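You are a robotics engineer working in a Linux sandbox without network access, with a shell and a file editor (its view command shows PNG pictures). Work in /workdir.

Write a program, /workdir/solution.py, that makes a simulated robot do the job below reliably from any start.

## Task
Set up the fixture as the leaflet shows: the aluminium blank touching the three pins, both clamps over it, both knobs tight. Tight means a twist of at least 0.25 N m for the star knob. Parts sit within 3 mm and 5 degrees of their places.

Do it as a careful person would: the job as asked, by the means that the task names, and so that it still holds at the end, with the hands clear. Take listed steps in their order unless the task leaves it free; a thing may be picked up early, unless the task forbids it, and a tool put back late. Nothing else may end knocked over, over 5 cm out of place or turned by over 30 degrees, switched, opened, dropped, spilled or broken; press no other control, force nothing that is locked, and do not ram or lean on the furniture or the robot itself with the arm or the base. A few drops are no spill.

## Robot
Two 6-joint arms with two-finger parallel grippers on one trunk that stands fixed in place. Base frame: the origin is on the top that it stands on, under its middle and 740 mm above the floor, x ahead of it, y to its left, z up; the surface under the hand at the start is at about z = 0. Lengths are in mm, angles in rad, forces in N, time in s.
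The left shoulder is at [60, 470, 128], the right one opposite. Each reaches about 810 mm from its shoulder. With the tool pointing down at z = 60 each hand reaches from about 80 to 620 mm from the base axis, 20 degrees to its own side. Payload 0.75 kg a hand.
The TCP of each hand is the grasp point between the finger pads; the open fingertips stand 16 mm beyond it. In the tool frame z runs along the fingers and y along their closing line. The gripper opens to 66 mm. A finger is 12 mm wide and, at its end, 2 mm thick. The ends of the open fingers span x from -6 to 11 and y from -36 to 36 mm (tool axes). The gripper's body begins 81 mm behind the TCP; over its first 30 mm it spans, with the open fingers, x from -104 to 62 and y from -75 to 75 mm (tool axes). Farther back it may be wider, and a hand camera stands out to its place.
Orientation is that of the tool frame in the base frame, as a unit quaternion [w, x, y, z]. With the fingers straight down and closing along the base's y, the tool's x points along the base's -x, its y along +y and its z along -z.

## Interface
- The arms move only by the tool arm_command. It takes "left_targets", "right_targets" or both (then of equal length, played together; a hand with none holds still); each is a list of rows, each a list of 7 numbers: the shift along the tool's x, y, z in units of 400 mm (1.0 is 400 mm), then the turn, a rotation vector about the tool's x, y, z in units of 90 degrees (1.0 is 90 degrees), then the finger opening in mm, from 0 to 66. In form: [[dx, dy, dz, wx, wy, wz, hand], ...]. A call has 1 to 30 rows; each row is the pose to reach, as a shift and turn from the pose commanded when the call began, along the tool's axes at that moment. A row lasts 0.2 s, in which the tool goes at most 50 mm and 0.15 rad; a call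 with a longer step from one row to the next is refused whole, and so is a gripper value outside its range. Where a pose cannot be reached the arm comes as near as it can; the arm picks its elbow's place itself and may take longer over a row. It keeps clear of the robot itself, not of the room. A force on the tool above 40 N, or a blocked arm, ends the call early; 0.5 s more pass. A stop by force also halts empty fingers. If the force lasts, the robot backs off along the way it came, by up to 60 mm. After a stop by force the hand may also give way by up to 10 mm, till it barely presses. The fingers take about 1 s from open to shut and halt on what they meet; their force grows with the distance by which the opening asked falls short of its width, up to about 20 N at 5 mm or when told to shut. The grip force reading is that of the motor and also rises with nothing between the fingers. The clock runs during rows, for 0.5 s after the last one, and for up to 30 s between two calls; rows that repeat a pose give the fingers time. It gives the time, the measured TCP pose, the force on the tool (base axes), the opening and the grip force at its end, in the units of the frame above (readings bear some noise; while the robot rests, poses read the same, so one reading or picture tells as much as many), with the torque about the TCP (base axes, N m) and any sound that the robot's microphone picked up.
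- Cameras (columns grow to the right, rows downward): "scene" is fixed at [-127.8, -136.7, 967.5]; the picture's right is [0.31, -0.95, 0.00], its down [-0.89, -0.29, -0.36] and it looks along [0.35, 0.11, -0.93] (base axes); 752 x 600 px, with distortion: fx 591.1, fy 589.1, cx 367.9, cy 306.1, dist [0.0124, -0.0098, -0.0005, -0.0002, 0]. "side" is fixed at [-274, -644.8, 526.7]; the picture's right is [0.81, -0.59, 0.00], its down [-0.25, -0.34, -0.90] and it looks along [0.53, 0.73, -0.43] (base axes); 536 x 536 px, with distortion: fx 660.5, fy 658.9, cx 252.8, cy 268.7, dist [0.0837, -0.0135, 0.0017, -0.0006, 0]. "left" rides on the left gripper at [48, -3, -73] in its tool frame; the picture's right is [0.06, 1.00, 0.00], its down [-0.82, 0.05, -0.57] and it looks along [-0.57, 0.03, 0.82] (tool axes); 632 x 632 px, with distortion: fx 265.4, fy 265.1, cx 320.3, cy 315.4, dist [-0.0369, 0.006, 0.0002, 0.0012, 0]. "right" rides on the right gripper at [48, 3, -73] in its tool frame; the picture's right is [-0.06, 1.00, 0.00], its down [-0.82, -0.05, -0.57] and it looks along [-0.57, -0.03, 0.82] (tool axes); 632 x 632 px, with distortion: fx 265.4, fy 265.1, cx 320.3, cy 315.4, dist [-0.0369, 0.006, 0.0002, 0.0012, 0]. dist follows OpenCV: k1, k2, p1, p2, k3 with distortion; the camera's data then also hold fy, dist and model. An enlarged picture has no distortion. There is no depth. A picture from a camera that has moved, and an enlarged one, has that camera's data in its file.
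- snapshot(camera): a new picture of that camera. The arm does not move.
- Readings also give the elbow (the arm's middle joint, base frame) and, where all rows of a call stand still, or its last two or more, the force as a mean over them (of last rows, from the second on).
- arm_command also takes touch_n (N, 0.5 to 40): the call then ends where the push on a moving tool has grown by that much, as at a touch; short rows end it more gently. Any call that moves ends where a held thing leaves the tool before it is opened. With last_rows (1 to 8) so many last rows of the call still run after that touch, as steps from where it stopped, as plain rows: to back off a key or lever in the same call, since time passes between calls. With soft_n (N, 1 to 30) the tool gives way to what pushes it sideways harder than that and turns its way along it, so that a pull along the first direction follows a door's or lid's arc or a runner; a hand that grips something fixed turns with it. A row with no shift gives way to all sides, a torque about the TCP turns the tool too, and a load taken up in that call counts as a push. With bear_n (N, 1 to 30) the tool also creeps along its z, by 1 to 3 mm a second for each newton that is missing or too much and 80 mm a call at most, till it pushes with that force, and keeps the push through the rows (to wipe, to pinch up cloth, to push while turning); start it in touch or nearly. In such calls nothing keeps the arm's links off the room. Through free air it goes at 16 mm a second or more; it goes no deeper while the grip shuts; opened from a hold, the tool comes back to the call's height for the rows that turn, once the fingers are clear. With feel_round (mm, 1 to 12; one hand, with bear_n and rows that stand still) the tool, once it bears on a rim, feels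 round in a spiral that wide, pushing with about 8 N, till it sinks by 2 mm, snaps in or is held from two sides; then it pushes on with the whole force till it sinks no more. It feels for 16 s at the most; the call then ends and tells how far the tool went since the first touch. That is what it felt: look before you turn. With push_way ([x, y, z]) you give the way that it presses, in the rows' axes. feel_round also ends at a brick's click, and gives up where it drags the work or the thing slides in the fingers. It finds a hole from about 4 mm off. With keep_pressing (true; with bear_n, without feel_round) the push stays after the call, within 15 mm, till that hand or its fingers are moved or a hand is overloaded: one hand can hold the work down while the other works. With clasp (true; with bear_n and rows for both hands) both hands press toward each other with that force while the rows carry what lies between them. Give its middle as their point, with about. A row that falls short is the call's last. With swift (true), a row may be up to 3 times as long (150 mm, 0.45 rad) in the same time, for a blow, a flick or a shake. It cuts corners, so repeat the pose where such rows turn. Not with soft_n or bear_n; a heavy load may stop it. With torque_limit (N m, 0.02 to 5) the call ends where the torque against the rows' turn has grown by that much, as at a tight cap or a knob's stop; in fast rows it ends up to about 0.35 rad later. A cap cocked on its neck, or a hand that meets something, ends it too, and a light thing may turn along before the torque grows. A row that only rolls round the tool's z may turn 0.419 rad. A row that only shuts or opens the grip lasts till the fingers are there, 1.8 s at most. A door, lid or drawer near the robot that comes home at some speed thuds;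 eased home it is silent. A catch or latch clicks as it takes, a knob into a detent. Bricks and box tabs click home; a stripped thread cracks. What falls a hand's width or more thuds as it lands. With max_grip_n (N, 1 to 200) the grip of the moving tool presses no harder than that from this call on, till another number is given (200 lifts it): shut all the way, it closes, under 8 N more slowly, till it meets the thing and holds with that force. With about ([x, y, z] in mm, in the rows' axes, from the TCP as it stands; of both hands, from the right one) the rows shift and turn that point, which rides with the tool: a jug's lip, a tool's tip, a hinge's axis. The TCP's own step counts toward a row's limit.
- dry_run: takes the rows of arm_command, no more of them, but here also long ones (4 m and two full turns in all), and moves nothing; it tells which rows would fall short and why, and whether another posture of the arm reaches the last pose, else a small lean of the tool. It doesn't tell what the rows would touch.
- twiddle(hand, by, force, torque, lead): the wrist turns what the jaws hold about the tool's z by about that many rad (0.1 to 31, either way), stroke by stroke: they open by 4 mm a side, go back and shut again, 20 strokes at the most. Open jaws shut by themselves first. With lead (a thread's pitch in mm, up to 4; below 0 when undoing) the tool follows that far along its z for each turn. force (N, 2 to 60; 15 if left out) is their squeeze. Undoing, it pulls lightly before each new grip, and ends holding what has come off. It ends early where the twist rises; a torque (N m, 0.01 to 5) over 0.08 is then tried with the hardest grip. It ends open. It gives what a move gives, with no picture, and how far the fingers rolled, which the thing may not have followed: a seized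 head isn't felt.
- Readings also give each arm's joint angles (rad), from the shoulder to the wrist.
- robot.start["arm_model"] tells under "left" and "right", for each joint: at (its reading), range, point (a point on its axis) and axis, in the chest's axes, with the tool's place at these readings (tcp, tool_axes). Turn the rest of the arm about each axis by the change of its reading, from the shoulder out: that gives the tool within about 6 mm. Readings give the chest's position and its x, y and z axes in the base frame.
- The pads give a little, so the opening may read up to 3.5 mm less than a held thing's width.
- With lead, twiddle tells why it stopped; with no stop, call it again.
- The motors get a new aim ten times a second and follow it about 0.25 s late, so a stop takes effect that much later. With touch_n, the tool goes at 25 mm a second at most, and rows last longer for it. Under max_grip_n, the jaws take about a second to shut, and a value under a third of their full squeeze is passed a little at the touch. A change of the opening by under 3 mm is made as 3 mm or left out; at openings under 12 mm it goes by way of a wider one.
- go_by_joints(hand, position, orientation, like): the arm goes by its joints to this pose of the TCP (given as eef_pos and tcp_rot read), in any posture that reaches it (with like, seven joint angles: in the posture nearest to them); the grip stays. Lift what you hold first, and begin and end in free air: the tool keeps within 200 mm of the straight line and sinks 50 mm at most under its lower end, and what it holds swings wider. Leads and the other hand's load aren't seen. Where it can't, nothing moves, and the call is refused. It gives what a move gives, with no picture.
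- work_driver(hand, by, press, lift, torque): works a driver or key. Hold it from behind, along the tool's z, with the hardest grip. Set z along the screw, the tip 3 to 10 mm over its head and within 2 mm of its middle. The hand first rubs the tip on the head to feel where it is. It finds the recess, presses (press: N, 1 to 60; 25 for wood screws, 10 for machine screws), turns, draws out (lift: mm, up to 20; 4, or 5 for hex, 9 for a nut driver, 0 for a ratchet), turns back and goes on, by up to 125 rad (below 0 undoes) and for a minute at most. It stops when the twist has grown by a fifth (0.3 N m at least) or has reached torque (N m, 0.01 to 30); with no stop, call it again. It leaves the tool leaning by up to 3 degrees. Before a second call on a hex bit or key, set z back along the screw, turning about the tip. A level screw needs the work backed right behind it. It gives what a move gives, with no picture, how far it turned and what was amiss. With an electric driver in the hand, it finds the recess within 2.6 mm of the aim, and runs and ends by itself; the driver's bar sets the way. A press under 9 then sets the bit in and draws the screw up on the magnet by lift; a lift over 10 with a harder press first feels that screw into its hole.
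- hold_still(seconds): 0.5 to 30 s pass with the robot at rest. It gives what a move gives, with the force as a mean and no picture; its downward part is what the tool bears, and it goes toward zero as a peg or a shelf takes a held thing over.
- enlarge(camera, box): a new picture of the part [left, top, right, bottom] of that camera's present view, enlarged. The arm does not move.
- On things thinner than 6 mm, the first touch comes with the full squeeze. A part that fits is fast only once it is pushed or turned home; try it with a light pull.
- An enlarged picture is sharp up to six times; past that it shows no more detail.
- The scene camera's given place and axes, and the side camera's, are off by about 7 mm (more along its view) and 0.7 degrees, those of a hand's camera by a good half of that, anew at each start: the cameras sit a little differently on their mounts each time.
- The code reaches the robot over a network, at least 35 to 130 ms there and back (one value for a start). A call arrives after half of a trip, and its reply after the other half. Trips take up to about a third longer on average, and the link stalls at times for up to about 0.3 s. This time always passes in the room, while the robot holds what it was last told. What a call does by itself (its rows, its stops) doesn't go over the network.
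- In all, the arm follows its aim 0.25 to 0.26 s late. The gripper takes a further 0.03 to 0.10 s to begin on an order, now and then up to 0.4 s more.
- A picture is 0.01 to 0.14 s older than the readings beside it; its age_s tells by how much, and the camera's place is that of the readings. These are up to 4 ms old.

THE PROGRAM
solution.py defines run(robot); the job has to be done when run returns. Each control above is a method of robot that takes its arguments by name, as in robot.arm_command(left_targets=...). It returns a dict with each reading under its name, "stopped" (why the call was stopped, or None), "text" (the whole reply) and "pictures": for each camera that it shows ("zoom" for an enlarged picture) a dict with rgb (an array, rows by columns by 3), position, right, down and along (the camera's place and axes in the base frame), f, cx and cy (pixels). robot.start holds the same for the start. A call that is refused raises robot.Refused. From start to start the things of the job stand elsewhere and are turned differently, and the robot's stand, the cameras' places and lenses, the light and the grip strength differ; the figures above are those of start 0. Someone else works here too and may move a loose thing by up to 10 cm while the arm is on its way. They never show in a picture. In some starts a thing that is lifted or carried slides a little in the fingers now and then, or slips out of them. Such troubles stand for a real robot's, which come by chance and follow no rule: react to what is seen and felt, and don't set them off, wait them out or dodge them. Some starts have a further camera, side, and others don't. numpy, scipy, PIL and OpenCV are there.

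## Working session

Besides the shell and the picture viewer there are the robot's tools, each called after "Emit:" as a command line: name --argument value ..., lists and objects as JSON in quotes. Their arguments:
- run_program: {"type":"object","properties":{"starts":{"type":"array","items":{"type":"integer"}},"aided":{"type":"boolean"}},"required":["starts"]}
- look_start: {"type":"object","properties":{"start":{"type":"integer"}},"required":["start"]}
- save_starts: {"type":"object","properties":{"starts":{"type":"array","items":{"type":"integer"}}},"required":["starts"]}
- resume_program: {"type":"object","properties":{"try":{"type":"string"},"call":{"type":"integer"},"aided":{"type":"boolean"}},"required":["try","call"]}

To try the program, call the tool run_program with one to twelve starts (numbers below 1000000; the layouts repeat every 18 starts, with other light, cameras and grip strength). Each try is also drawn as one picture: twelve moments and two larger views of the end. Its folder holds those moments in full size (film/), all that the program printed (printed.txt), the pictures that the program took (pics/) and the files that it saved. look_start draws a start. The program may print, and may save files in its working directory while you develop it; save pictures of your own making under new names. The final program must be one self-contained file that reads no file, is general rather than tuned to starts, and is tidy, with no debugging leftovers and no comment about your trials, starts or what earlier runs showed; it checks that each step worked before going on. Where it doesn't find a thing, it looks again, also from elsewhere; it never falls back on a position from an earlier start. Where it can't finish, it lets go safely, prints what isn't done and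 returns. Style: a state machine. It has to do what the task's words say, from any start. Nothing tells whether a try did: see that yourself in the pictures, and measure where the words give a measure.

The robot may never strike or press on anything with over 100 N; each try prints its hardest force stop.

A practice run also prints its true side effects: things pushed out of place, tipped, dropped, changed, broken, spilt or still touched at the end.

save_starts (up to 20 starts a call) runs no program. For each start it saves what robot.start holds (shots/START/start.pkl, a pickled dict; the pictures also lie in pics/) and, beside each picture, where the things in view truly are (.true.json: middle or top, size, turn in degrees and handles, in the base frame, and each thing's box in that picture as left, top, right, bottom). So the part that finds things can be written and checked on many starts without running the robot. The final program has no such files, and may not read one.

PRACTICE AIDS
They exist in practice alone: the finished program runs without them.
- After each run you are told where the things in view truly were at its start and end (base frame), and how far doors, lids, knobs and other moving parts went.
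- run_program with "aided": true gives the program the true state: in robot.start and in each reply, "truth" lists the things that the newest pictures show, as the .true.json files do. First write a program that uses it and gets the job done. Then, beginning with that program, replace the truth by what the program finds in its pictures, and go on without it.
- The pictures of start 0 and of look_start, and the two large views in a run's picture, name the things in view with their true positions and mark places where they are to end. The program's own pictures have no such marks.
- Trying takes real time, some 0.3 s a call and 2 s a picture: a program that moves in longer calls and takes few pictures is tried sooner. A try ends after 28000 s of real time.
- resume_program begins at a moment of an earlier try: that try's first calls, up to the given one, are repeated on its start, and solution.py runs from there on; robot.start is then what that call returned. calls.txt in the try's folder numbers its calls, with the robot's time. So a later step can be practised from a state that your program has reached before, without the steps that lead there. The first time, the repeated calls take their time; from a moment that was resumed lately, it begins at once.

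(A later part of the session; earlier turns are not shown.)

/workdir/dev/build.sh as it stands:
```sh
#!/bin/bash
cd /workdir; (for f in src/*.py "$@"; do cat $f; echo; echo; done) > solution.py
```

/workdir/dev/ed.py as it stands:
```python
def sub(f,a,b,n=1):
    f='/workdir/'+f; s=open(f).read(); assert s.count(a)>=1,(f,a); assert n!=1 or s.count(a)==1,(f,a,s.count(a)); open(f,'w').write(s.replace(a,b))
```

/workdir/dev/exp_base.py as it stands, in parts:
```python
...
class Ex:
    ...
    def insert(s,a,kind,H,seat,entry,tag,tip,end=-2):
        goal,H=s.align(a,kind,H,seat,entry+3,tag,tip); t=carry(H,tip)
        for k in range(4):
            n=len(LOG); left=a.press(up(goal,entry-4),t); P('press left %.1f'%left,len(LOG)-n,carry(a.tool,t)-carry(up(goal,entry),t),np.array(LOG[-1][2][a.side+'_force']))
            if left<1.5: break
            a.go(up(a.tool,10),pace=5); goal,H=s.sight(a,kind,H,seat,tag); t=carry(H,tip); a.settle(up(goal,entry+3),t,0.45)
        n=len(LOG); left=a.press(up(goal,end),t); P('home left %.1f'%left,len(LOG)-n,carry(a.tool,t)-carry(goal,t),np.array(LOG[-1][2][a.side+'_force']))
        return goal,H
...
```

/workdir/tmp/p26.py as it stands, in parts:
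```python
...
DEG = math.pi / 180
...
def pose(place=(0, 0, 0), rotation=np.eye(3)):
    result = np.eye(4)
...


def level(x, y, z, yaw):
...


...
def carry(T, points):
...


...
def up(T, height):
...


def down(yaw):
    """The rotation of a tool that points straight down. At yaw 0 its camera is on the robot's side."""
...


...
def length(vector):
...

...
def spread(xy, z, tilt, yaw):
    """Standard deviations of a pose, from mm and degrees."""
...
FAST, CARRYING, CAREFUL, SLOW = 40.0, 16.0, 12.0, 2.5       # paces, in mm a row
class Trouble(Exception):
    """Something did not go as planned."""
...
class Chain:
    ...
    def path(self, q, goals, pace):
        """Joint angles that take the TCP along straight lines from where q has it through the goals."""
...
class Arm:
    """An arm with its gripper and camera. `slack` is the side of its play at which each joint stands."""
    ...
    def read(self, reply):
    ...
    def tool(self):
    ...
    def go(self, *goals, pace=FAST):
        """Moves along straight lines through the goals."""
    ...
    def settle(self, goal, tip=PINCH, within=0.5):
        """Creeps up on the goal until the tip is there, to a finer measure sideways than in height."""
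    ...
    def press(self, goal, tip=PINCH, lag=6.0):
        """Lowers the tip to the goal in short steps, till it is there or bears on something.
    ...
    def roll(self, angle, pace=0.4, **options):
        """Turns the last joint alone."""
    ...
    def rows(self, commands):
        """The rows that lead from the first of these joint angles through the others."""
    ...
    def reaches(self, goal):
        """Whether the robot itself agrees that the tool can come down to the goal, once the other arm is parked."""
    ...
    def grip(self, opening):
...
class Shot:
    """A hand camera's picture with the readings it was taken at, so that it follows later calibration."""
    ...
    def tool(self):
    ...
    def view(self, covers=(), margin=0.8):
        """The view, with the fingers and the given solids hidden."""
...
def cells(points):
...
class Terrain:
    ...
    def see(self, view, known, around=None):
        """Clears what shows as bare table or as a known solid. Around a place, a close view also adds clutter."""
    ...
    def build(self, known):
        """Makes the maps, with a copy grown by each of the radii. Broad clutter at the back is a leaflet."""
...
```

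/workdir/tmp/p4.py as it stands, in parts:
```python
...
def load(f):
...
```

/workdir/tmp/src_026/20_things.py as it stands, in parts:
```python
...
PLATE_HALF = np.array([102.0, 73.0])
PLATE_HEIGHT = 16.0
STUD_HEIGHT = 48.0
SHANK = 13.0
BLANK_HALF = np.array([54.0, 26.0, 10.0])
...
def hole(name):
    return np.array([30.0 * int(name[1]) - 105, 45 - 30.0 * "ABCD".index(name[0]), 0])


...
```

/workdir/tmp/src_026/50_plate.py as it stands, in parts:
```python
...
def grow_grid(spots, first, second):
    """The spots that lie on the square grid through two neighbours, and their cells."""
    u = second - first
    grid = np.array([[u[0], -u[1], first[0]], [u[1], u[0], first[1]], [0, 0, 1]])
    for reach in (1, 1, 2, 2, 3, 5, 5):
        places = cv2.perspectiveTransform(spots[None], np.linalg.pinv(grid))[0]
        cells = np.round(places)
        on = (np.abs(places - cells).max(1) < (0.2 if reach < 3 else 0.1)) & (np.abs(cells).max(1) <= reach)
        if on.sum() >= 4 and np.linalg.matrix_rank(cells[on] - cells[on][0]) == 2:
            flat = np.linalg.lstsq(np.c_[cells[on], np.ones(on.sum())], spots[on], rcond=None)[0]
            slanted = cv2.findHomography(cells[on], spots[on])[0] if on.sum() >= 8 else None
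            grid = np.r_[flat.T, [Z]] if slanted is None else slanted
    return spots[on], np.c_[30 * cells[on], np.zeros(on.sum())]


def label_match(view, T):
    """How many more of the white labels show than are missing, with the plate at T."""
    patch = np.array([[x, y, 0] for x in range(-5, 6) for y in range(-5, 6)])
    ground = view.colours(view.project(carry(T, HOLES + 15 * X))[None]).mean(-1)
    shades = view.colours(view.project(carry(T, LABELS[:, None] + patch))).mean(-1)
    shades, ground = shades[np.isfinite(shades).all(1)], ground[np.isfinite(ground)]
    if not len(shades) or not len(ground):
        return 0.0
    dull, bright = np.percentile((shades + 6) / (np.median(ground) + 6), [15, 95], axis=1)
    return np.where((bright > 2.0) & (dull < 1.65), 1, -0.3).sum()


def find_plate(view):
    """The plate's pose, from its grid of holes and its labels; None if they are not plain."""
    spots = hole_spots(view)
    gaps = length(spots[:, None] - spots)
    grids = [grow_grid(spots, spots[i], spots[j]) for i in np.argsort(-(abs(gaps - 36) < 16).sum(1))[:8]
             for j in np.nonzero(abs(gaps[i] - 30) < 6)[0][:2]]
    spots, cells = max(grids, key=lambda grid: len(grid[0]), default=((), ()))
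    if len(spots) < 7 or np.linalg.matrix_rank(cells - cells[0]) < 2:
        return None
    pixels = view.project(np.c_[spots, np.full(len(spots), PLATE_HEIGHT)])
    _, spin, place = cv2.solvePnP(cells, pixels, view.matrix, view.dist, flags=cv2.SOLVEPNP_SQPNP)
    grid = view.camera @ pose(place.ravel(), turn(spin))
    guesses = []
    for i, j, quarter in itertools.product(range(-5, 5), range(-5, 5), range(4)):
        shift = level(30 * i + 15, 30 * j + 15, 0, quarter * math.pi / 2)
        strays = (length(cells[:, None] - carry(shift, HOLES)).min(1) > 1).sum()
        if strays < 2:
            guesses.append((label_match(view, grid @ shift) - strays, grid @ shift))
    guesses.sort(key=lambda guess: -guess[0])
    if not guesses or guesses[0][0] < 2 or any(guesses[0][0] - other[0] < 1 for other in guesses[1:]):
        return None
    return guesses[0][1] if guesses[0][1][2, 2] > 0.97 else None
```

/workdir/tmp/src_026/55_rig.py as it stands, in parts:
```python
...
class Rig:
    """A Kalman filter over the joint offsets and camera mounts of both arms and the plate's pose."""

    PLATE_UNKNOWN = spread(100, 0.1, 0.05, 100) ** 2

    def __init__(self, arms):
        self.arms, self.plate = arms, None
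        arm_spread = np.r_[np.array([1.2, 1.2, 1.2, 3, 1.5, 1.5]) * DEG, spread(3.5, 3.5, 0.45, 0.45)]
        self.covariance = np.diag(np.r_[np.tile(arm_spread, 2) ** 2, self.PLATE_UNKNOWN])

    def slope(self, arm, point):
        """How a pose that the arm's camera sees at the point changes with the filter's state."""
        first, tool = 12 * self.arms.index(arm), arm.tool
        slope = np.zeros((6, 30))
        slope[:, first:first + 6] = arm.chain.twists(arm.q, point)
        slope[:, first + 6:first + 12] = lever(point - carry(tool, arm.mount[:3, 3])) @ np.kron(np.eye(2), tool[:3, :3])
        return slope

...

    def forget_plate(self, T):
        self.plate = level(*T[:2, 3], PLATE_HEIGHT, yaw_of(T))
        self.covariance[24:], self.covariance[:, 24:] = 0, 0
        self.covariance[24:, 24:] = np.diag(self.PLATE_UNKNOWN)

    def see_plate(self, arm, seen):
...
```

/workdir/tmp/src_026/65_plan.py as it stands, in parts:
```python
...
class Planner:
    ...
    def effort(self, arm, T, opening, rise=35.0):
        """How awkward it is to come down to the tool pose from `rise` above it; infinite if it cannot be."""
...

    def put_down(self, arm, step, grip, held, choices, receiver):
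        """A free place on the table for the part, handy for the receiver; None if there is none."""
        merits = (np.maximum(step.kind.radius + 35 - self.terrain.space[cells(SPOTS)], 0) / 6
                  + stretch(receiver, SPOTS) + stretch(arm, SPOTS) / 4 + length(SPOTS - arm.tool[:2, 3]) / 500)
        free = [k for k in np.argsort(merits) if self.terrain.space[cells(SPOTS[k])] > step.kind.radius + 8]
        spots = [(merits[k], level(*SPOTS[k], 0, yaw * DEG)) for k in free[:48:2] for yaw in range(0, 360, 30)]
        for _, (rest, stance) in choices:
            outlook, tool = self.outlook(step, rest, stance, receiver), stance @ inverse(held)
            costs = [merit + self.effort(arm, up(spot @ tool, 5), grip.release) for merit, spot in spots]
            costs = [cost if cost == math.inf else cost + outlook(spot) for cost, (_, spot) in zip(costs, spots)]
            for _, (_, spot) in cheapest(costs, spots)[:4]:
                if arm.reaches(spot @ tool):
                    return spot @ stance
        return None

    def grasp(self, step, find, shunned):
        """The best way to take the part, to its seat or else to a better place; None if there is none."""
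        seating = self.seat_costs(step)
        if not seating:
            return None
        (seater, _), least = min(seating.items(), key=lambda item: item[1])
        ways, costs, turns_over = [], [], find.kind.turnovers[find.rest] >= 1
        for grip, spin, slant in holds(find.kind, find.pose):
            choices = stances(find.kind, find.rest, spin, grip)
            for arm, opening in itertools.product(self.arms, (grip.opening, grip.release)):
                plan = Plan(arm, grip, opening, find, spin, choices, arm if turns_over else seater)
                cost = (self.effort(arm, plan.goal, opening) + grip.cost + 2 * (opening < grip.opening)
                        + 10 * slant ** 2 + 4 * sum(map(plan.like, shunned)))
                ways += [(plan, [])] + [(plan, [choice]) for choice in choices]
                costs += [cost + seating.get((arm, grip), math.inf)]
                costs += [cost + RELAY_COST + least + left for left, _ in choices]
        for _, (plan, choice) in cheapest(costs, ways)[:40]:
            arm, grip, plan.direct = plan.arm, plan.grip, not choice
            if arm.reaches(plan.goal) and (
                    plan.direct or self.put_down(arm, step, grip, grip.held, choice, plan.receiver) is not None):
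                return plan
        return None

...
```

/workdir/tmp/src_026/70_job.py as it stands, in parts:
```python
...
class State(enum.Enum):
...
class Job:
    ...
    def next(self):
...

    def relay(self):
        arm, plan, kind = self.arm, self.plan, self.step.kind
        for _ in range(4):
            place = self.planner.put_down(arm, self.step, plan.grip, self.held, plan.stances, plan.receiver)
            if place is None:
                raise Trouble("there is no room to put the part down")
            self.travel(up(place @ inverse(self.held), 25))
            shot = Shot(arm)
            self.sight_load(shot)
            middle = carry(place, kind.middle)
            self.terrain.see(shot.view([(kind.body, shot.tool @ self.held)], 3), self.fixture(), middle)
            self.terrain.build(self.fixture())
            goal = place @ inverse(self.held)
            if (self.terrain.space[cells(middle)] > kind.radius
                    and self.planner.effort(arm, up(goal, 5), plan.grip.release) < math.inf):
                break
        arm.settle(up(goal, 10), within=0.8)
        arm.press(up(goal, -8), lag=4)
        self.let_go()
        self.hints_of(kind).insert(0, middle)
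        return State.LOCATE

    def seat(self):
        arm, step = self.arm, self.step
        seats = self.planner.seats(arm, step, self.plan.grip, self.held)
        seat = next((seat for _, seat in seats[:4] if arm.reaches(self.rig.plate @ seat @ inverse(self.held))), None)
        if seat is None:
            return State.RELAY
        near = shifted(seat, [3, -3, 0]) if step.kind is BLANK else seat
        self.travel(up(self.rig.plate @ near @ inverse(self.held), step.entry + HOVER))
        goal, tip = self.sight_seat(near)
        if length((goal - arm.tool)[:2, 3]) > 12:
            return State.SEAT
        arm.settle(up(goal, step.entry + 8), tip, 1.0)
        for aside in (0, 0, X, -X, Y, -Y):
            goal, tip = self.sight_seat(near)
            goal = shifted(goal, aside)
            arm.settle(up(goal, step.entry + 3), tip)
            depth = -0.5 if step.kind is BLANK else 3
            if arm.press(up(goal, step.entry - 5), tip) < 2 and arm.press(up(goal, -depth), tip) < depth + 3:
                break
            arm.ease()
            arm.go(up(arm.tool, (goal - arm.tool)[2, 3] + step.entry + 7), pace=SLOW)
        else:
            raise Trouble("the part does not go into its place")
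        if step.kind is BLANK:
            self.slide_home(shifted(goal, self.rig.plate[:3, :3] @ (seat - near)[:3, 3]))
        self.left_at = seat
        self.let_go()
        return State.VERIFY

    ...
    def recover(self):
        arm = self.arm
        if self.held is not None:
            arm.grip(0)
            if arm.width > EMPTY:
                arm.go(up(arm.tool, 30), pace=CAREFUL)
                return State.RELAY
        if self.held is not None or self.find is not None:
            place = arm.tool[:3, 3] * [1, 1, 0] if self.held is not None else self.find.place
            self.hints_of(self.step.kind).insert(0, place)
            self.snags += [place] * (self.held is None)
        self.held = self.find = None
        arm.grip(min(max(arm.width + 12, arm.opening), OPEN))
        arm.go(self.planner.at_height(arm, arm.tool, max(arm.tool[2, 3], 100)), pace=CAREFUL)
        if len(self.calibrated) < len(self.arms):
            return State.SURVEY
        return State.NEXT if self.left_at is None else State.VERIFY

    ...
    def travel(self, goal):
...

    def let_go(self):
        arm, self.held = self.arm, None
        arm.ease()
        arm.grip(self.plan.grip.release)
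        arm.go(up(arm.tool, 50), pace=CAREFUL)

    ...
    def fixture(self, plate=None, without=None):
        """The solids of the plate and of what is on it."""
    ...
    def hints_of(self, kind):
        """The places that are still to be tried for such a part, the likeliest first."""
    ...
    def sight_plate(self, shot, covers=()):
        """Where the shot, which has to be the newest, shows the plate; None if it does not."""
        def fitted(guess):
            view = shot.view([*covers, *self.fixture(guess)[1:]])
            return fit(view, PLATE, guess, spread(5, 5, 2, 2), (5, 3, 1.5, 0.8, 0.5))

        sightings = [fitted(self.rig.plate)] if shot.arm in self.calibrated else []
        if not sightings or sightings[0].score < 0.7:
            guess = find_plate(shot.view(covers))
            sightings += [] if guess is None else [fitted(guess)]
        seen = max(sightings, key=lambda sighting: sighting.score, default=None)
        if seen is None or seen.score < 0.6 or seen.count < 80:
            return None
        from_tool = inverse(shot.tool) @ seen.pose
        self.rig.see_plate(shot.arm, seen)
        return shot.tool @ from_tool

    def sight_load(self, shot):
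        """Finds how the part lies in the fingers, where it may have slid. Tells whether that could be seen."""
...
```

```bash
cd /workdir && python3 - <<'E'
import sys; sys.path.insert(0,'dev')
from ed import sub
f='src/70_job.py'
sub(f,'''            guess = find_plate(shot.view(covers))
            sightings += [] if guess is None else [fitted(guess)]
        seen = max(sightings, key=lambda sighting: sighting.score, default=None)
        if seen is None or seen.score < 0.6 or seen.count < 80:
            return None
''','''            guess = find_plate(shot.view(covers))
            sightings += [] if guess is None else [fitted(guess)]
            sightings += [fitted(seen.pose @ pose(PITCH * way)) for seen in sightings for way in (X, -X, Y, -Y)]
        seen = max(sightings, key=lambda sighting: sighting.score, default=None)
        if seen is None or seen.count < 80 or seen.score < (0.5 if seen is tracked else 0.75):
            return None
''')
sub(f,'''        sightings = [fitted(self.rig.plate)] if shot.arm in self.calibrated else []
        if not sightings or sightings[0].score < 0.7:
''','''        tracked = fitted(self.rig.plate) if shot.arm in self.calibrated else None
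        sightings = [] if tracked is None else [tracked]
        if tracked is None or tracked.score < 0.7:
''')
f='src/20_things.py'
sub(f,'''PLATE_HEIGHT = 16.0
''','''PLATE_HEIGHT = 16.0
PITCH = 30.0                                        # of its holes
''')
sub(f,'''    return np.array([30.0 * int(name[1]) - 105, 45 - 30.0 * "ABCD".index(name[0]), 0])''','''    return PITCH * np.array([int(name[1]) - 3.5, 1.5 - "ABCD".index(name[0]), 0])''')
f='src/50_plate.py'
sub(f,"np.c_[30 * cells[on]","np.c_[PITCH * cells[on]")
sub(f,"HOLES + 15 * X","HOLES + PITCH / 2 * X")
sub(f,"abs(gaps[i] - 30) < 6","abs(gaps[i] - PITCH) < 6")
sub(f,"level(30 * i + 15, 30 * j + 15, 0,","level(PITCH * (i + 0.5), PITCH * (j + 0.5), 0,")
f='src/55_rig.py'
sub(f,'''    PLATE_UNKNOWN = spread(100, 0.1, 0.05, 100) ** 2

    def __init__(self, arms):
        self.arms, self.plate = arms, None
        arm_spread = np.r_[np.array([1.2, 1.2, 1.2, 3, 1.5, 1.5]) * DEG, spread(3.5, 3.5, 0.45, 0.45)]
        self.covariance = np.diag(np.r_[np.tile(arm_spread, 2) ** 2, self.PLATE_UNKNOWN])
''','''    OFFSETS, MOUNT = np.array([1.2, 1.2, 1.2, 3, 1.5, 1.5]) * DEG, spread(3.5, 3.5, 0.45, 0.45)
    DOUBTS = np.diag(np.r_[OFFSETS, 0 * MOUNT, OFFSETS, 0 * MOUNT, spread(100, 0.1, 0.05, 100)] ** 2)

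    def __init__(self, arms):
        self.arms, self.plate = arms, None
        self.covariance = np.diag(np.r_[np.tile(np.r_[self.OFFSETS / 10, self.MOUNT], 2), np.ones(6)] ** 2)
''')
sub(f,'''    def forget_plate(self, T):
''','''    def forget_plate(self, T):
        """Starts anew with the plate at T. The fault may lie with the joint offsets, so they are in doubt too."""
''')
sub(f,'''        self.covariance[24:, 24:] = np.diag(self.PLATE_UNKNOWN)
''','''        self.covariance += self.DOUBTS
''')
E
cat > tmp/osc.py <<'E'
import pickle,glob,sys,numpy as np
for d in sorted(sum([glob.glob('/workdir/runs/%s*'%p) for p in sys.argv[1:]],[])):
    L=pickle.load(open(d+'/log.pkl','rb')); last={}; out=[]
    for i,(n,kw,r) in enumerate(L):
        if n!='arm_command': continue
        s='left' if 'left_targets' in kw else 'right'; rows=np.array(kw[s+'_targets']); p=np.array(r[s+'_eef_pos'])
        if s in last and np.abs(rows[:,:3]).max()<0.001:
            sh=np.array([60,470 if s=='left' else -470]); out.append((i,np.linalg.norm(p-last[s]),np.linalg.norm(p[:2]-sh)))
        last[s]=p
    o=np.array(out); b=o[o[:,1]>2.5]
    print(d[14:],len(o),'p50 %.1f p90 %.1f'%tuple(np.percentile(o[:,1],[50,90])),len(b),[(int(a),round(m,1),int(c)) for a,m,c in b[:7].tolist()])
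E
python3 tmp/osc.py 025 026
```

```text
025_start72 116 p50 1.1 p90 2.7 16 [(80, 2.8, 382), (83, 2.8, 383), (125, 4.2, 438), (168, 2.7, 375), (224, 5.1, 420), (271, 2.7, 218), (371, 4.1, 560)]
025_start73 118 p50 1.1 p90 2.9 16 [(83, 2.9, 429), (123, 6.1, 483), (126, 2.9, 484), (182, 3.9, 389), (232, 7.9, 435), (298, 3.3, 216), (328, 3.4, 333)]
025_start78 111 p50 1.0 p90 1.9 7 [(221, 6.9, 469), (226, 3.1, 228), (283, 3.1, 221), (356, 4.0, 222), (472, 4.0, 223), (556, 4.5, 504), (559, 3.1, 502)]
025_start79 119 p50 0.7 p90 2.5 13 [(97, 2.6, 564), (135, 3.5, 520), (212, 3.3, 369), (255, 6.0, 525), (301, 3.1, 226), (428, 4.0, 223), (472, 2.8, 456)]
025_start81 117 p50 0.8 p90 2.6 14 [(84, 2.6, 221), (131, 3.1, 219), (136, 3.0, 352), (226, 2.8, 220), (366, 2.6, 464), (500, 2.6, 563), (503, 2.7, 565)]
025_start82 108 p50 1.1 p90 3.0 15 [(41, 3.4, 216), (89, 2.5, 446), (93, 4.6, 217), (98, 2.6, 408), (153, 4.5, 217), (197, 2.9, 215), (255, 4.1, 218)]
025_start84 121 p50 1.0 p90 2.6 14 [(88, 3.0, 219), (136, 2.8, 480), (139, 3.1, 480), (204, 2.6, 212), (246, 2.8, 363), (296, 7.2, 556), (355, 3.1, 490)]
025_start86 128 p50 1.1 p90 2.4 11 [(89, 2.8, 213), (139, 4.3, 505), (193, 6.0, 601), (346, 6.3, 554), (351, 2.7, 226), (386, 3.6, 472), (533, 4.8, 506)]
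025_start88 114 p50 0.9 p90 2.3 10 [(81, 4.0, 419), (124, 3.8, 468), (168, 3.3, 378), (305, 2.6, 399), (309, 2.8, 238), (353, 5.8, 562), (356, 2.7, 562)]
025_start89 108 p50 1.0 p90 2.1 6 [(41, 2.6, 213), (141, 2.9, 487), (145, 2.6, 225), (242, 7.9, 562), (246, 4.3, 211), (503, 3.2, 417)]
026_start74 115 p50 1.0 p90 2.7 15 [(46, 2.6, 216), (193, 3.1, 463), (199, 4.8, 214), (294, 5.9, 609), (298, 4.8, 212), (397, 4.1, 565), (493, 4.4, 547)]
026_start75 111 p50 1.0 p90 2.5 11 [(102, 2.9, 231), (139, 2.8, 400), (144, 2.6, 209), (191, 2.9, 588), (252, 4.4, 573), (257, 2.7, 229), (428, 4.5, 498)]
026_start76 109 p50 1.2 p90 2.9 16 [(95, 2.6, 466), (98, 2.6, 466), (142, 3.1, 516), (276, 6.2, 507), (385, 2.9, 562), (546, 7.1, 571), (549, 2.7, 571)]
026_start77 104 p50 1.1 p90 2.2 7 [(167, 3.8, 480), (223, 5.1, 527), (228, 2.8, 226), (269, 3.4, 420), (416, 2.6, 407), (527, 9.4, 430), (528, 4.5, 434)]
026_start80 46 p50 0.5 p90 2.3 4 [(84, 6.4, 583), (130, 5.5, 557), (134, 2.9, 228), (299, 2.9, 333)]
026_start83 110 p50 1.2 p90 2.9 15 [(76, 5.7, 459), (123, 3.2, 512), (166, 5.8, 419), (220, 7.2, 464), (269, 2.5, 441), (324, 5.7, 506), (327, 2.5, 507)]
026_start85 105 p50 0.9 p90 2.5 11 [(177, 3.6, 500), (226, 3.0, 212), (247, 3.5, 565), (272, 3.6, 473), (327, 4.8, 421), (330, 2.6, 423), (403, 2.8, 469)]
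026_start87 110 p50 1.1 p90 2.6 14 [(80, 2.5, 463), (125, 4.2, 516), (377, 5.4, 563), (380, 3.3, 564), (389, 2.7, 569), (392, 3.5, 568), (397, 3.7, 571)]
026_start90 110 p50 1.1 p90 3.0 16 [(81, 4.6, 383), (178, 4.3, 374), (225, 5.4, 420), (279, 2.7, 520), (339, 4.3, 556), (408, 2.8, 518), (433, 3.0, 520)]
026_start97 124 p50 1.0 p90 2.6 15 [(231, 4.9, 524), (234, 2.7, 525), (277, 3.6, 483), (281, 2.7, 228), (410, 4.4, 223), (455, 3.0, 227), (541, 3.6, 484)]
```

```bash
cd /workdir && cat > tmp/ring.py <<'E'

def run(robot):
    f=open('out.txt','w'); arm=Arm(robot,'right'); np.set_printoptions(precision=1,suppress=True,linewidth=200)
    def watch(tag,n=10):
        P=[arm.tool[:3,3].copy()]
        for _ in range(n):
            arm.read(robot.hold_still(seconds=0.5)); P.append(arm.tool[:3,3].copy())
        P=np.array(P); print(tag,P[-1],'dz',P[:,2]-P[-1,2],'dxy',length(P[:,:2]-P[-1,:2]),file=f,flush=True)
    for xy in ((416,-52),(380,-100),(300,-200)):
        T=pose((*xy,130),down(0)); arm.go(T); watch('go')
        for dz in (-10,-3,3,-6):
            T=up(T,dz); arm.go(T,pace=CAREFUL); watch('step %d'%dz)
        for dz in (-3,3,-6):
            T=up(T,dz); arm.go(T,pace=1.0); watch('slow %d'%dz)
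        arm.roll(2.8-arm.q[5]); watch('roll'); arm.roll(-5.2); watch('roll'); arm.grip(30); watch('grip'); arm.grip(60); watch('grip')
E
dev/build.sh tmp/ring.py
```

```text
(no output)
```

Emit:
run_program --starts '[74]' --aided true

```text
start 74: the program ran to its end; ended at 473 s after 398 calls; force stops 0; side effects: none; picture: runs/027_start74/film.png
truly, at the start (base frame, mm): fixture plate middle [370.0, -39.0, 32.0], turned 104.0 degrees; locating pin middle [172.0, 156.0, 19.0], turned 101.0 degrees; locating pin middle [132.0, 25.0, 19.0], turned -175.0 degrees; locating pin middle [118.0, 244.0, 19.0], turned 41.0 degrees; aluminium blank middle [341.0, 185.0, 10.0], turned 76.0 degrees; strap clamp middle [122.0, -92.0, 7.0], turned -177.0 degrees; strap clamp middle [87.0, -173.0, 7.0], turned 68.0 degrees; star knob middle [221.0, -49.0, 11.0], turned -100.0 degrees; star knob middle [405.0, -383.0, 11.0], turned 38.0 degrees; pin rack middle [248.0, 160.0, 9.0], turned -90.0 degrees; clamp rest middle [275.0, -245.0, 14.0], turned -90.0 degrees; fixture leaflet middle [601.0, 30.0, 133.0], turned -96.0 degrees; flanged bush middle [248.0, 380.0, 11.0], turned -90.0 degrees; brass thumb nut middle [328.0, 380.0, 8.0], turned -90.0 degrees
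truly, at the end (base frame, mm): fixture plate middle [370.0, -39.0, 32.0], turned 104.0 degrees; locating pin middle [172.0, 156.0, 19.0], turned 101.0 degrees; locating pin middle [132.0, 25.0, 19.0], turned -175.0 degrees; locating pin middle [118.0, 244.0, 19.0], turned 41.0 degrees; aluminium blank middle [341.0, 185.0, 10.0], turned 76.0 degrees; strap clamp middle [122.0, -92.0, 7.0], turned -177.0 degrees; strap clamp middle [87.0, -173.0, 7.0], turned 68.0 degrees; star knob middle [221.0, -49.0, 11.0], turned -100.0 degrees; star knob middle [405.0, -383.0, 11.0], turned 38.0 degrees; clamp rest middle [275.0, -245.0, 14.0], turned -90.0 degrees; pin rack middle [248.0, 160.0, 9.0], turned -90.0 degrees; fixture leaflet middle [601.0, 30.0, 133.0], turned -96.0 degrees; flanged bush middle [248.0, 380.0, 11.0], turned -90.0 degrees; brass thumb nut middle [328.0, 380.0, 8.0], turned -90.0 degrees
```

```bash
cd /workdir && cut -c1-170 runs/027_start74/out.txt; dev/build.sh
```

```text
go [414.7 -51.6 127.3] dz [ 0.3 -0.1 -0.   0.2  0.2  0.2  0.2  0.2  0.2 -0.   0. ] dxy [1.4 0.9 0.8 0.8 0.7 0.6 0.5 0.4 0.3 0.  0. ]
step -10 [415.5 -52.2 122.3] dz [-0.4 -0.4 -0.4 -0.4 -0.4 -0.1 -0.1 -0.1 -0.1 -0.   0. ] dxy [1.  0.9 0.8 0.7 0.5 0.4 0.3 0.2 0.1 0.1 0. ]
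step -3 [416.5 -52.1 114.3] dz [2.  1.7 1.5 1.3 1.1 1.  0.8 0.6 0.5 0.1 0. ] dxy [0.2 0.1 0.2 0.3 0.3 0.1 0.1 0.1 0.1 0.  0. ]
step 3 [416.4 -52.  122. ] dz [-2.6 -2.2 -2.1 -1.8 -1.3 -1.  -0.8 -0.7 -0.5 -0.3  0. ] dxy [1.1 0.9 0.7 0.6 0.5 0.5 0.4 0.3 0.3 0.3 0. ]
step -6 [416.1 -52.9 112.8] dz [-0.2 -0.2 -0.2 -0.2 -0.1 -0.1 -0.   0.   0.   0.1  0. ] dxy [0.3 0.2 0.1 0.1 0.  0.1 0.1 0.2 0.2 0.2 0. ]
slow -3 [416.6 -52.  110. ] dz [1.1 1.  0.9 0.8 0.8 0.7 0.6 0.3 0.2 0.1 0. ] dxy [0.4 0.3 0.2 0.2 0.2 0.1 0.1 0.1 0.1 0.1 0. ]
slow 3 [416.7 -50.8 117.8] dz [-2.3 -2.  -1.7 -1.4 -1.2 -0.9 -0.7 -0.5 -0.4 -0.2  0. ] dxy [1.  0.8 0.7 0.6 0.5 0.4 0.3 0.2 0.1 0.  0. ]
slow -6 [414.6 -53.  104.8] dz [2.7 2.4 1.9 1.6 1.4 1.2 0.9 0.6 0.4 0.2 0. ] dxy [0.9 0.8 0.8 0.7 0.7 0.6 0.6 0.5 0.5 0.4 0. ]
roll [414.1 -53.7 101.5] dz [-0.1  0.   0.   0.   0.   0.   0.   0.   0.   0.   0. ] dxy [0.3 0.5 0.4 0.4 0.3 0.3 0.2 0.1 0.1 0.1 0. ]
roll [414.7 -53.5  99.7] dz [0. 0. 0. 0. 0. 0. 0. 0. 0. 0. 0.] dxy [0.2 0.2 0.2 0.1 0.1 0.1 0.1 0.1 0.  0.  0. ]
grip [414.8 -53.7  99.8] dz [-0.   0.1  0.2  0.3  0.2  0.1  0.1  0.1  0.   0.   0. ] dxy [0.8 0.8 0.6 0.3 0.2 0.2 0.1 0.1 0.  0.  0. ]
grip [414.2 -54.   99.8] dz [-0.1 -0.1 -0.1 -0.1 -0.1 -0.1 -0.1 -0.1 -0.1 -0.   0. ] dxy [0.2 0.1 0.1 0.1 0.1 0.1 0.1 0.1 0.1 0.1 0. ]
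go [380.7 -99.5 132.9] dz [-1.1 -1.  -1.  -0.9 -0.8 -0.7 -0.6 -0.5 -0.3 -0.2  0. ] dxy [0.8 0.7 0.5 0.4 0.4 0.3 0.2 0.2 0.2 0.3 0. ]
step -10 [380.2 -99.8 121.2] dz [2.  1.7 1.5 1.3 1.1 0.9 0.7 0.5 0.3 0.1 0. ] dxy [0.9 0.8 0.7 0.5 0.4 0.4 0.3 0.2 0.2 0.  0. ]
step -3 [380.2 -98.7 117.2] dz [2.4 2.1 1.9 1.5 1.2 1.  0.9 0.7 0.5 0.2 0. ] dxy [0.9 0.7 0.6 0.5 0.5 0.4 0.3 0.2 0.1 0.1 0. ]
step 3 [ 380.5 -100.1  121.3] dz [-2.8 -2.5 -2.2 -1.8 -1.2 -1.  -0.7 -0.5 -0.3 -0.1  0. ] dxy [1.1 1.  1.1 0.9 0.6 0.5 0.3 0.3 0.2 0.1 0. ]
step -6 [380.2 -99.9 112.2] dz [2.4 2.1 1.9 1.7 1.5 1.2 0.9 0.7 0.5 0.1 0. ] dxy [1.2 1.  0.9 0.8 0.6 0.5 0.4 0.3 0.2 0.1 0. ]
slow -3 [ 378.7 -100.9  109.6] dz [-1.2 -1.1 -1.  -0.9 -0.8 -0.7 -0.4 -0.3 -0.2 -0.1  0. ] dxy [0.5 0.4 0.2 0.1 0.1 0.1 0.2 0.1 0.1 0.  0. ]
slow 3 [ 379.6 -100.   115.7] dz [-3.6 -3.2 -2.8 -2.4 -2.2 -1.9 -1.4 -1.  -0.9 -0.6  0. ] dxy [1.1 0.9 0.8 0.7 0.6 0.5 0.2 0.2 0.1 0.  0. ]
slow -6 [ 379.8 -100.3  108.4] dz [2.1 1.8 1.6 1.4 1.2 1.  0.8 0.6 0.4 0.2 0. ] dxy [0.8 0.7 0.6 0.6 0.5 0.5 0.2 0.1 0.1 0.1 0. ]
roll [ 379.3 -101.   106.6] dz [1.1 1.  0.9 0.8 0.7 0.6 0.3 0.2 0.1 0.1 0. ] dxy [0.4 0.3 0.3 0.3 0.2 0.2 0.1 0.1 0.1 0.1 0. ]
roll [ 378.9 -100.8  105.6] dz [0.3 0.2 0.2 0.1 0.1 0.  0.  0.1 0.1 0.  0. ] dxy [0.8 0.6 0.5 0.4 0.4 0.4 0.3 0.1 0.1 0.  0. ]
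grip [ 378.  -100.4  105.1] dz [0.4 0.4 0.4 0.3 0.3 0.3 0.2 0.1 0.1 0.  0. ] dxy [0.7 0.6 0.6 0.6 0.5 0.5 0.5 0.1 0.1 0.1 0. ]
grip [ 377.6 -100.1  104.9] dz [ 0.2  0.1  0.1 -0.  -0.  -0.  -0.  -0.1 -0.1  0.   0. ] dxy [0.2 0.2 0.1 0.1 0.1 0.1 0.1 0.1 0.  0.  0. ]
go [ 302.4 -200.3  132.9] dz [-0.3 -0.3 -0.1 -0.1 -0.1 -0.1 -0.1 -0.1 -0.  -0.   0. ] dxy [1.  0.9 0.8 0.7 0.5 0.4 0.3 0.3 0.2 0.1 0. ]
step -10 [ 298.5 -201.   121.1] dz [1.6 1.3 1.1 1.1 1.  0.8 0.6 0.4 0.2 0.1 0. ] dxy [1.2 1.1 0.9 0.8 0.7 0.6 0.4 0.3 0.2 0.1 0. ]
step -3 [ 300.3 -199.8  116.9] dz [2.1 1.9 1.7 1.3 1.1 0.8 0.4 0.3 0.2 0.1 0. ] dxy [0.8 0.7 0.6 0.4 0.2 0.2 0.1 0.1 0.1 0.1 0. ]
step 3 [ 300.  -199.2  121.4] dz [-1.5 -1.3 -1.  -0.9 -0.7 -0.6 -0.5 -0.3 -0.2 -0.1  0. ] dxy [1.5 1.2 1.  0.9 0.7 0.6 0.4 0.3 0.2 0.1 0. ]
step -6 [ 299.7 -200.2  112.8] dz [1.7 1.5 1.3 0.8 0.6 0.5 0.3 0.4 0.2 0.1 0. ] dxy [1.2 1.1 0.9 0.6 0.5 0.4 0.3 0.3 0.2 0.1 0. ]
slow -3 [ 300.8 -199.7  109.7] dz [1.3 1.1 0.9 0.8 0.8 0.7 0.5 0.4 0.3 0.1 0. ] dxy [0.9 0.8 0.8 0.7 0.7 0.6 0.5 0.4 0.4 0.1 0. ]
slow 3 [ 299.  -198.9  115.1] dz [-2.1 -2.  -1.7 -1.5 -1.2 -1.  -0.7 -0.5 -0.3 -0.1  0. ] dxy [1.5 1.2 1.1 0.9 0.3 0.2 0.1 0.4 0.3 0.1 0. ]
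slow -6 [ 300.  -200.5  106.9] dz [1.3 1.1 0.9 0.7 0.6 0.5 0.4 0.3 0.2 0.1 0. ] dxy [1.1 1.  0.8 0.6 0.5 0.4 0.3 0.2 0.2 0.1 0. ]
roll [ 299.9 -201.2  105.8] dz [0.9 0.8 0.8 0.7 0.6 0.5 0.4 0.4 0.3 0.1 0. ] dxy [0.5 0.4 0.5 0.5 0.4 0.3 0.2 0.2 0.1 0.  0. ]
roll [ 300.5 -201.9  104.9] dz [0.5 0.5 0.4 0.3 0.3 0.2 0.2 0.1 0.1 0.1 0. ] dxy [0.1 0.1 0.  0.  0.  0.  0.  0.  0.  0.  0. ]
grip [ 300.5 -201.5  104.2] dz [0.7 0.7 0.7 0.7 0.6 0.3 0.2 0.1 0.2 0.1 0. ] dxy [0.8 0.7 0.7 0.7 0.4 0.6 0.4 0.3 0.2 0.1 0. ]
grip [ 300.1 -202.1  104.2] dz [-0.1 -0.  -0.  -0.  -0.  -0.  -0.  -0.   0.   0.   0. ] dxy [0.2 0.2 0.2 0.1 0.1 0.1 0.1 0.1 0.  0.  0. ]
```

```bash
cd /workdir && python3 - <<'E'
import sys; sys.path.insert(0,'dev')
from ed import sub
f='src/70_job.py'
s=open(f).read(); a=s.index('    def relay(self):'); b=s.index('    def seat(self):')
s=s[:a]+'''    def relay(self):
        arm, plan, kind = self.arm, self.plan, self.step.kind
        for _ in range(4):
            goals = (self.planner.put_down(self.step, plan, held, plan.stances) for held in (self.held, plan.grip.held))
            goal = next((goal for goal in goals if goal is not None), None)
            if goal is None:
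                raise Trouble("there is no room to put the part down")
            self.travel(up(self.resting(goal), 25))
            shot, middle = Shot(arm), carry(goal @ self.held, kind.middle)
            self.sight_load(shot)
            self.terrain.see(shot.view([(kind.body, shot.tool @ self.held)], 3), self.fixture(), middle)
            self.terrain.build(self.fixture())
            if (self.terrain.space[cells(middle)] > kind.radius
                    and self.planner.effort(arm, up(goal, 5), plan.grip.release) < math.inf):
                break
        arm.settle(up(self.resting(goal), 10), within=0.8)
        arm.press(up(goal, -8), lag=4)
        self.let_go()
        self.hints_of(kind).insert(0, middle)
        return State.LOCATE

'''+s[b:]
open(f,'w').write(s)
sub(f,'''    def let_go(self):''','''    def resting(self, goal):
        """The goal, at the height at which the load touches the table."""
        return up(goal, -carry(goal @ self.held, self.step.kind.body.corners)[:, 2].min())

    def let_go(self):''')
sub(f,'''                arm.go(up(arm.tool, 30), pace=CAREFUL)
                return State.RELAY''','''                arm.go(up(arm.tool, np.clip(120 - arm.tool[2, 3], 0, 30)), pace=CAREFUL)
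                return State.RELAY''')
f='src/65_plan.py'
sub(f,'''    def put_down(self, arm, step, grip, held, choices, receiver):
        """A free place on the table for the part, handy for the receiver; None if there is none."""
''','''    def put_down(self, step, plan, held, choices):
        """The tool pose that puts the part on a free place, handy for the receiver; None if there is none."""
        arm, receiver = plan.arm, plan.receiver
''')
sub(f,"self.effort(arm, up(spot @ tool, 5), grip.release) for merit","self.effort(arm, up(spot @ tool, 5), plan.grip.release) for merit")
sub(f,"                    return spot @ stance\n","                    return spot @ tool\n")
sub(f,'''            arm, grip, plan.direct = plan.arm, plan.grip, not choice
            if arm.reaches(plan.goal) and (
                    plan.direct or self.put_down(arm, step, grip, grip.held, choice, plan.receiver) is not None):
''','''            plan.direct = not choice
            if plan.arm.reaches(plan.goal) and (
                    plan.direct or self.put_down(step, plan, plan.grip.held, choice) is not None):
''')
E
git diff --no-index --stat tmp/src_026 src 2>/dev/null | tail -n 8; awk 'length>120{print FILENAME": "FNR": "length}' src/*.py
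```

```text
src/52_parts.py: 71: 122
src/52_parts.py: 94: 122
src/52_parts.py: 96: 121
src/65_plan.py: 121: 122
```

```bash
cd /workdir && ls && ls src dev runs | head -100 && wc -l src/*.py solution.py && cat dev/build.sh
```

```text
dev
pics
runs
shots
solution.py
src
start0
tmp
dev:
base.py
base2.py
brief.py
build.sh
cases.py
dbg.py
drops.py
e1.py
e2.py
e3.py
e4.py
ed.py
exp_base.py
joints.py
kin.py
layouts.py
offline.py
plot.py
rec.py
replay.py
resume.sh
trace.py
v0.py

runs:
002_start1
003_start0
004_start0
004_start1
004_start5
005_start0
006_start4
007_start12
007_start4
007_start7
008_start4
009_start22
010_start4
011_start22
012_start22
013_start22
016_start12
017_start12
017_start13
018_start13
018_start14
018_start16
018_start3
018_start6
018_start7
019_start14
019_start16
019_start2
019_start3
019_start5
019_start6
019_start7
019_start8
020_start14
020_start16
020_start3
020_start5
020_start6
020_start7
021_start0
021_start1
021_start14
021_start17
021_start2
021_start4
021_start7
021_start8
022_start18
022_start19
022_start20
022_start25
022_start26
022_start27
022_start28
022_start29
022_start32
022_start33
022_start35
022_start40
023_start36
023_start38
023_start39
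023_start41
023_start42
023_start43
023_start48
023_start49
023_start50
023_start52
023_start54
023_start68
024_start10
024_start11
024_start12
    13 src/00_head.py
   164 src/10_geometry.py
   192 src/20_things.py
   154 src/30_view.py
   234 src/40_arm.py
    71 src/50_plate.py
   146 src/52_parts.py
    73 src/55_rig.py
    74 src/60_terrain.py
   247 src/65_plan.py
   485 src/70_job.py
  1871 solution.py
  3724 total
#!/bin/bash
cd /workdir; (for f in src/*.py "$@"; do cat $f; echo; echo; done) > solution.py
```

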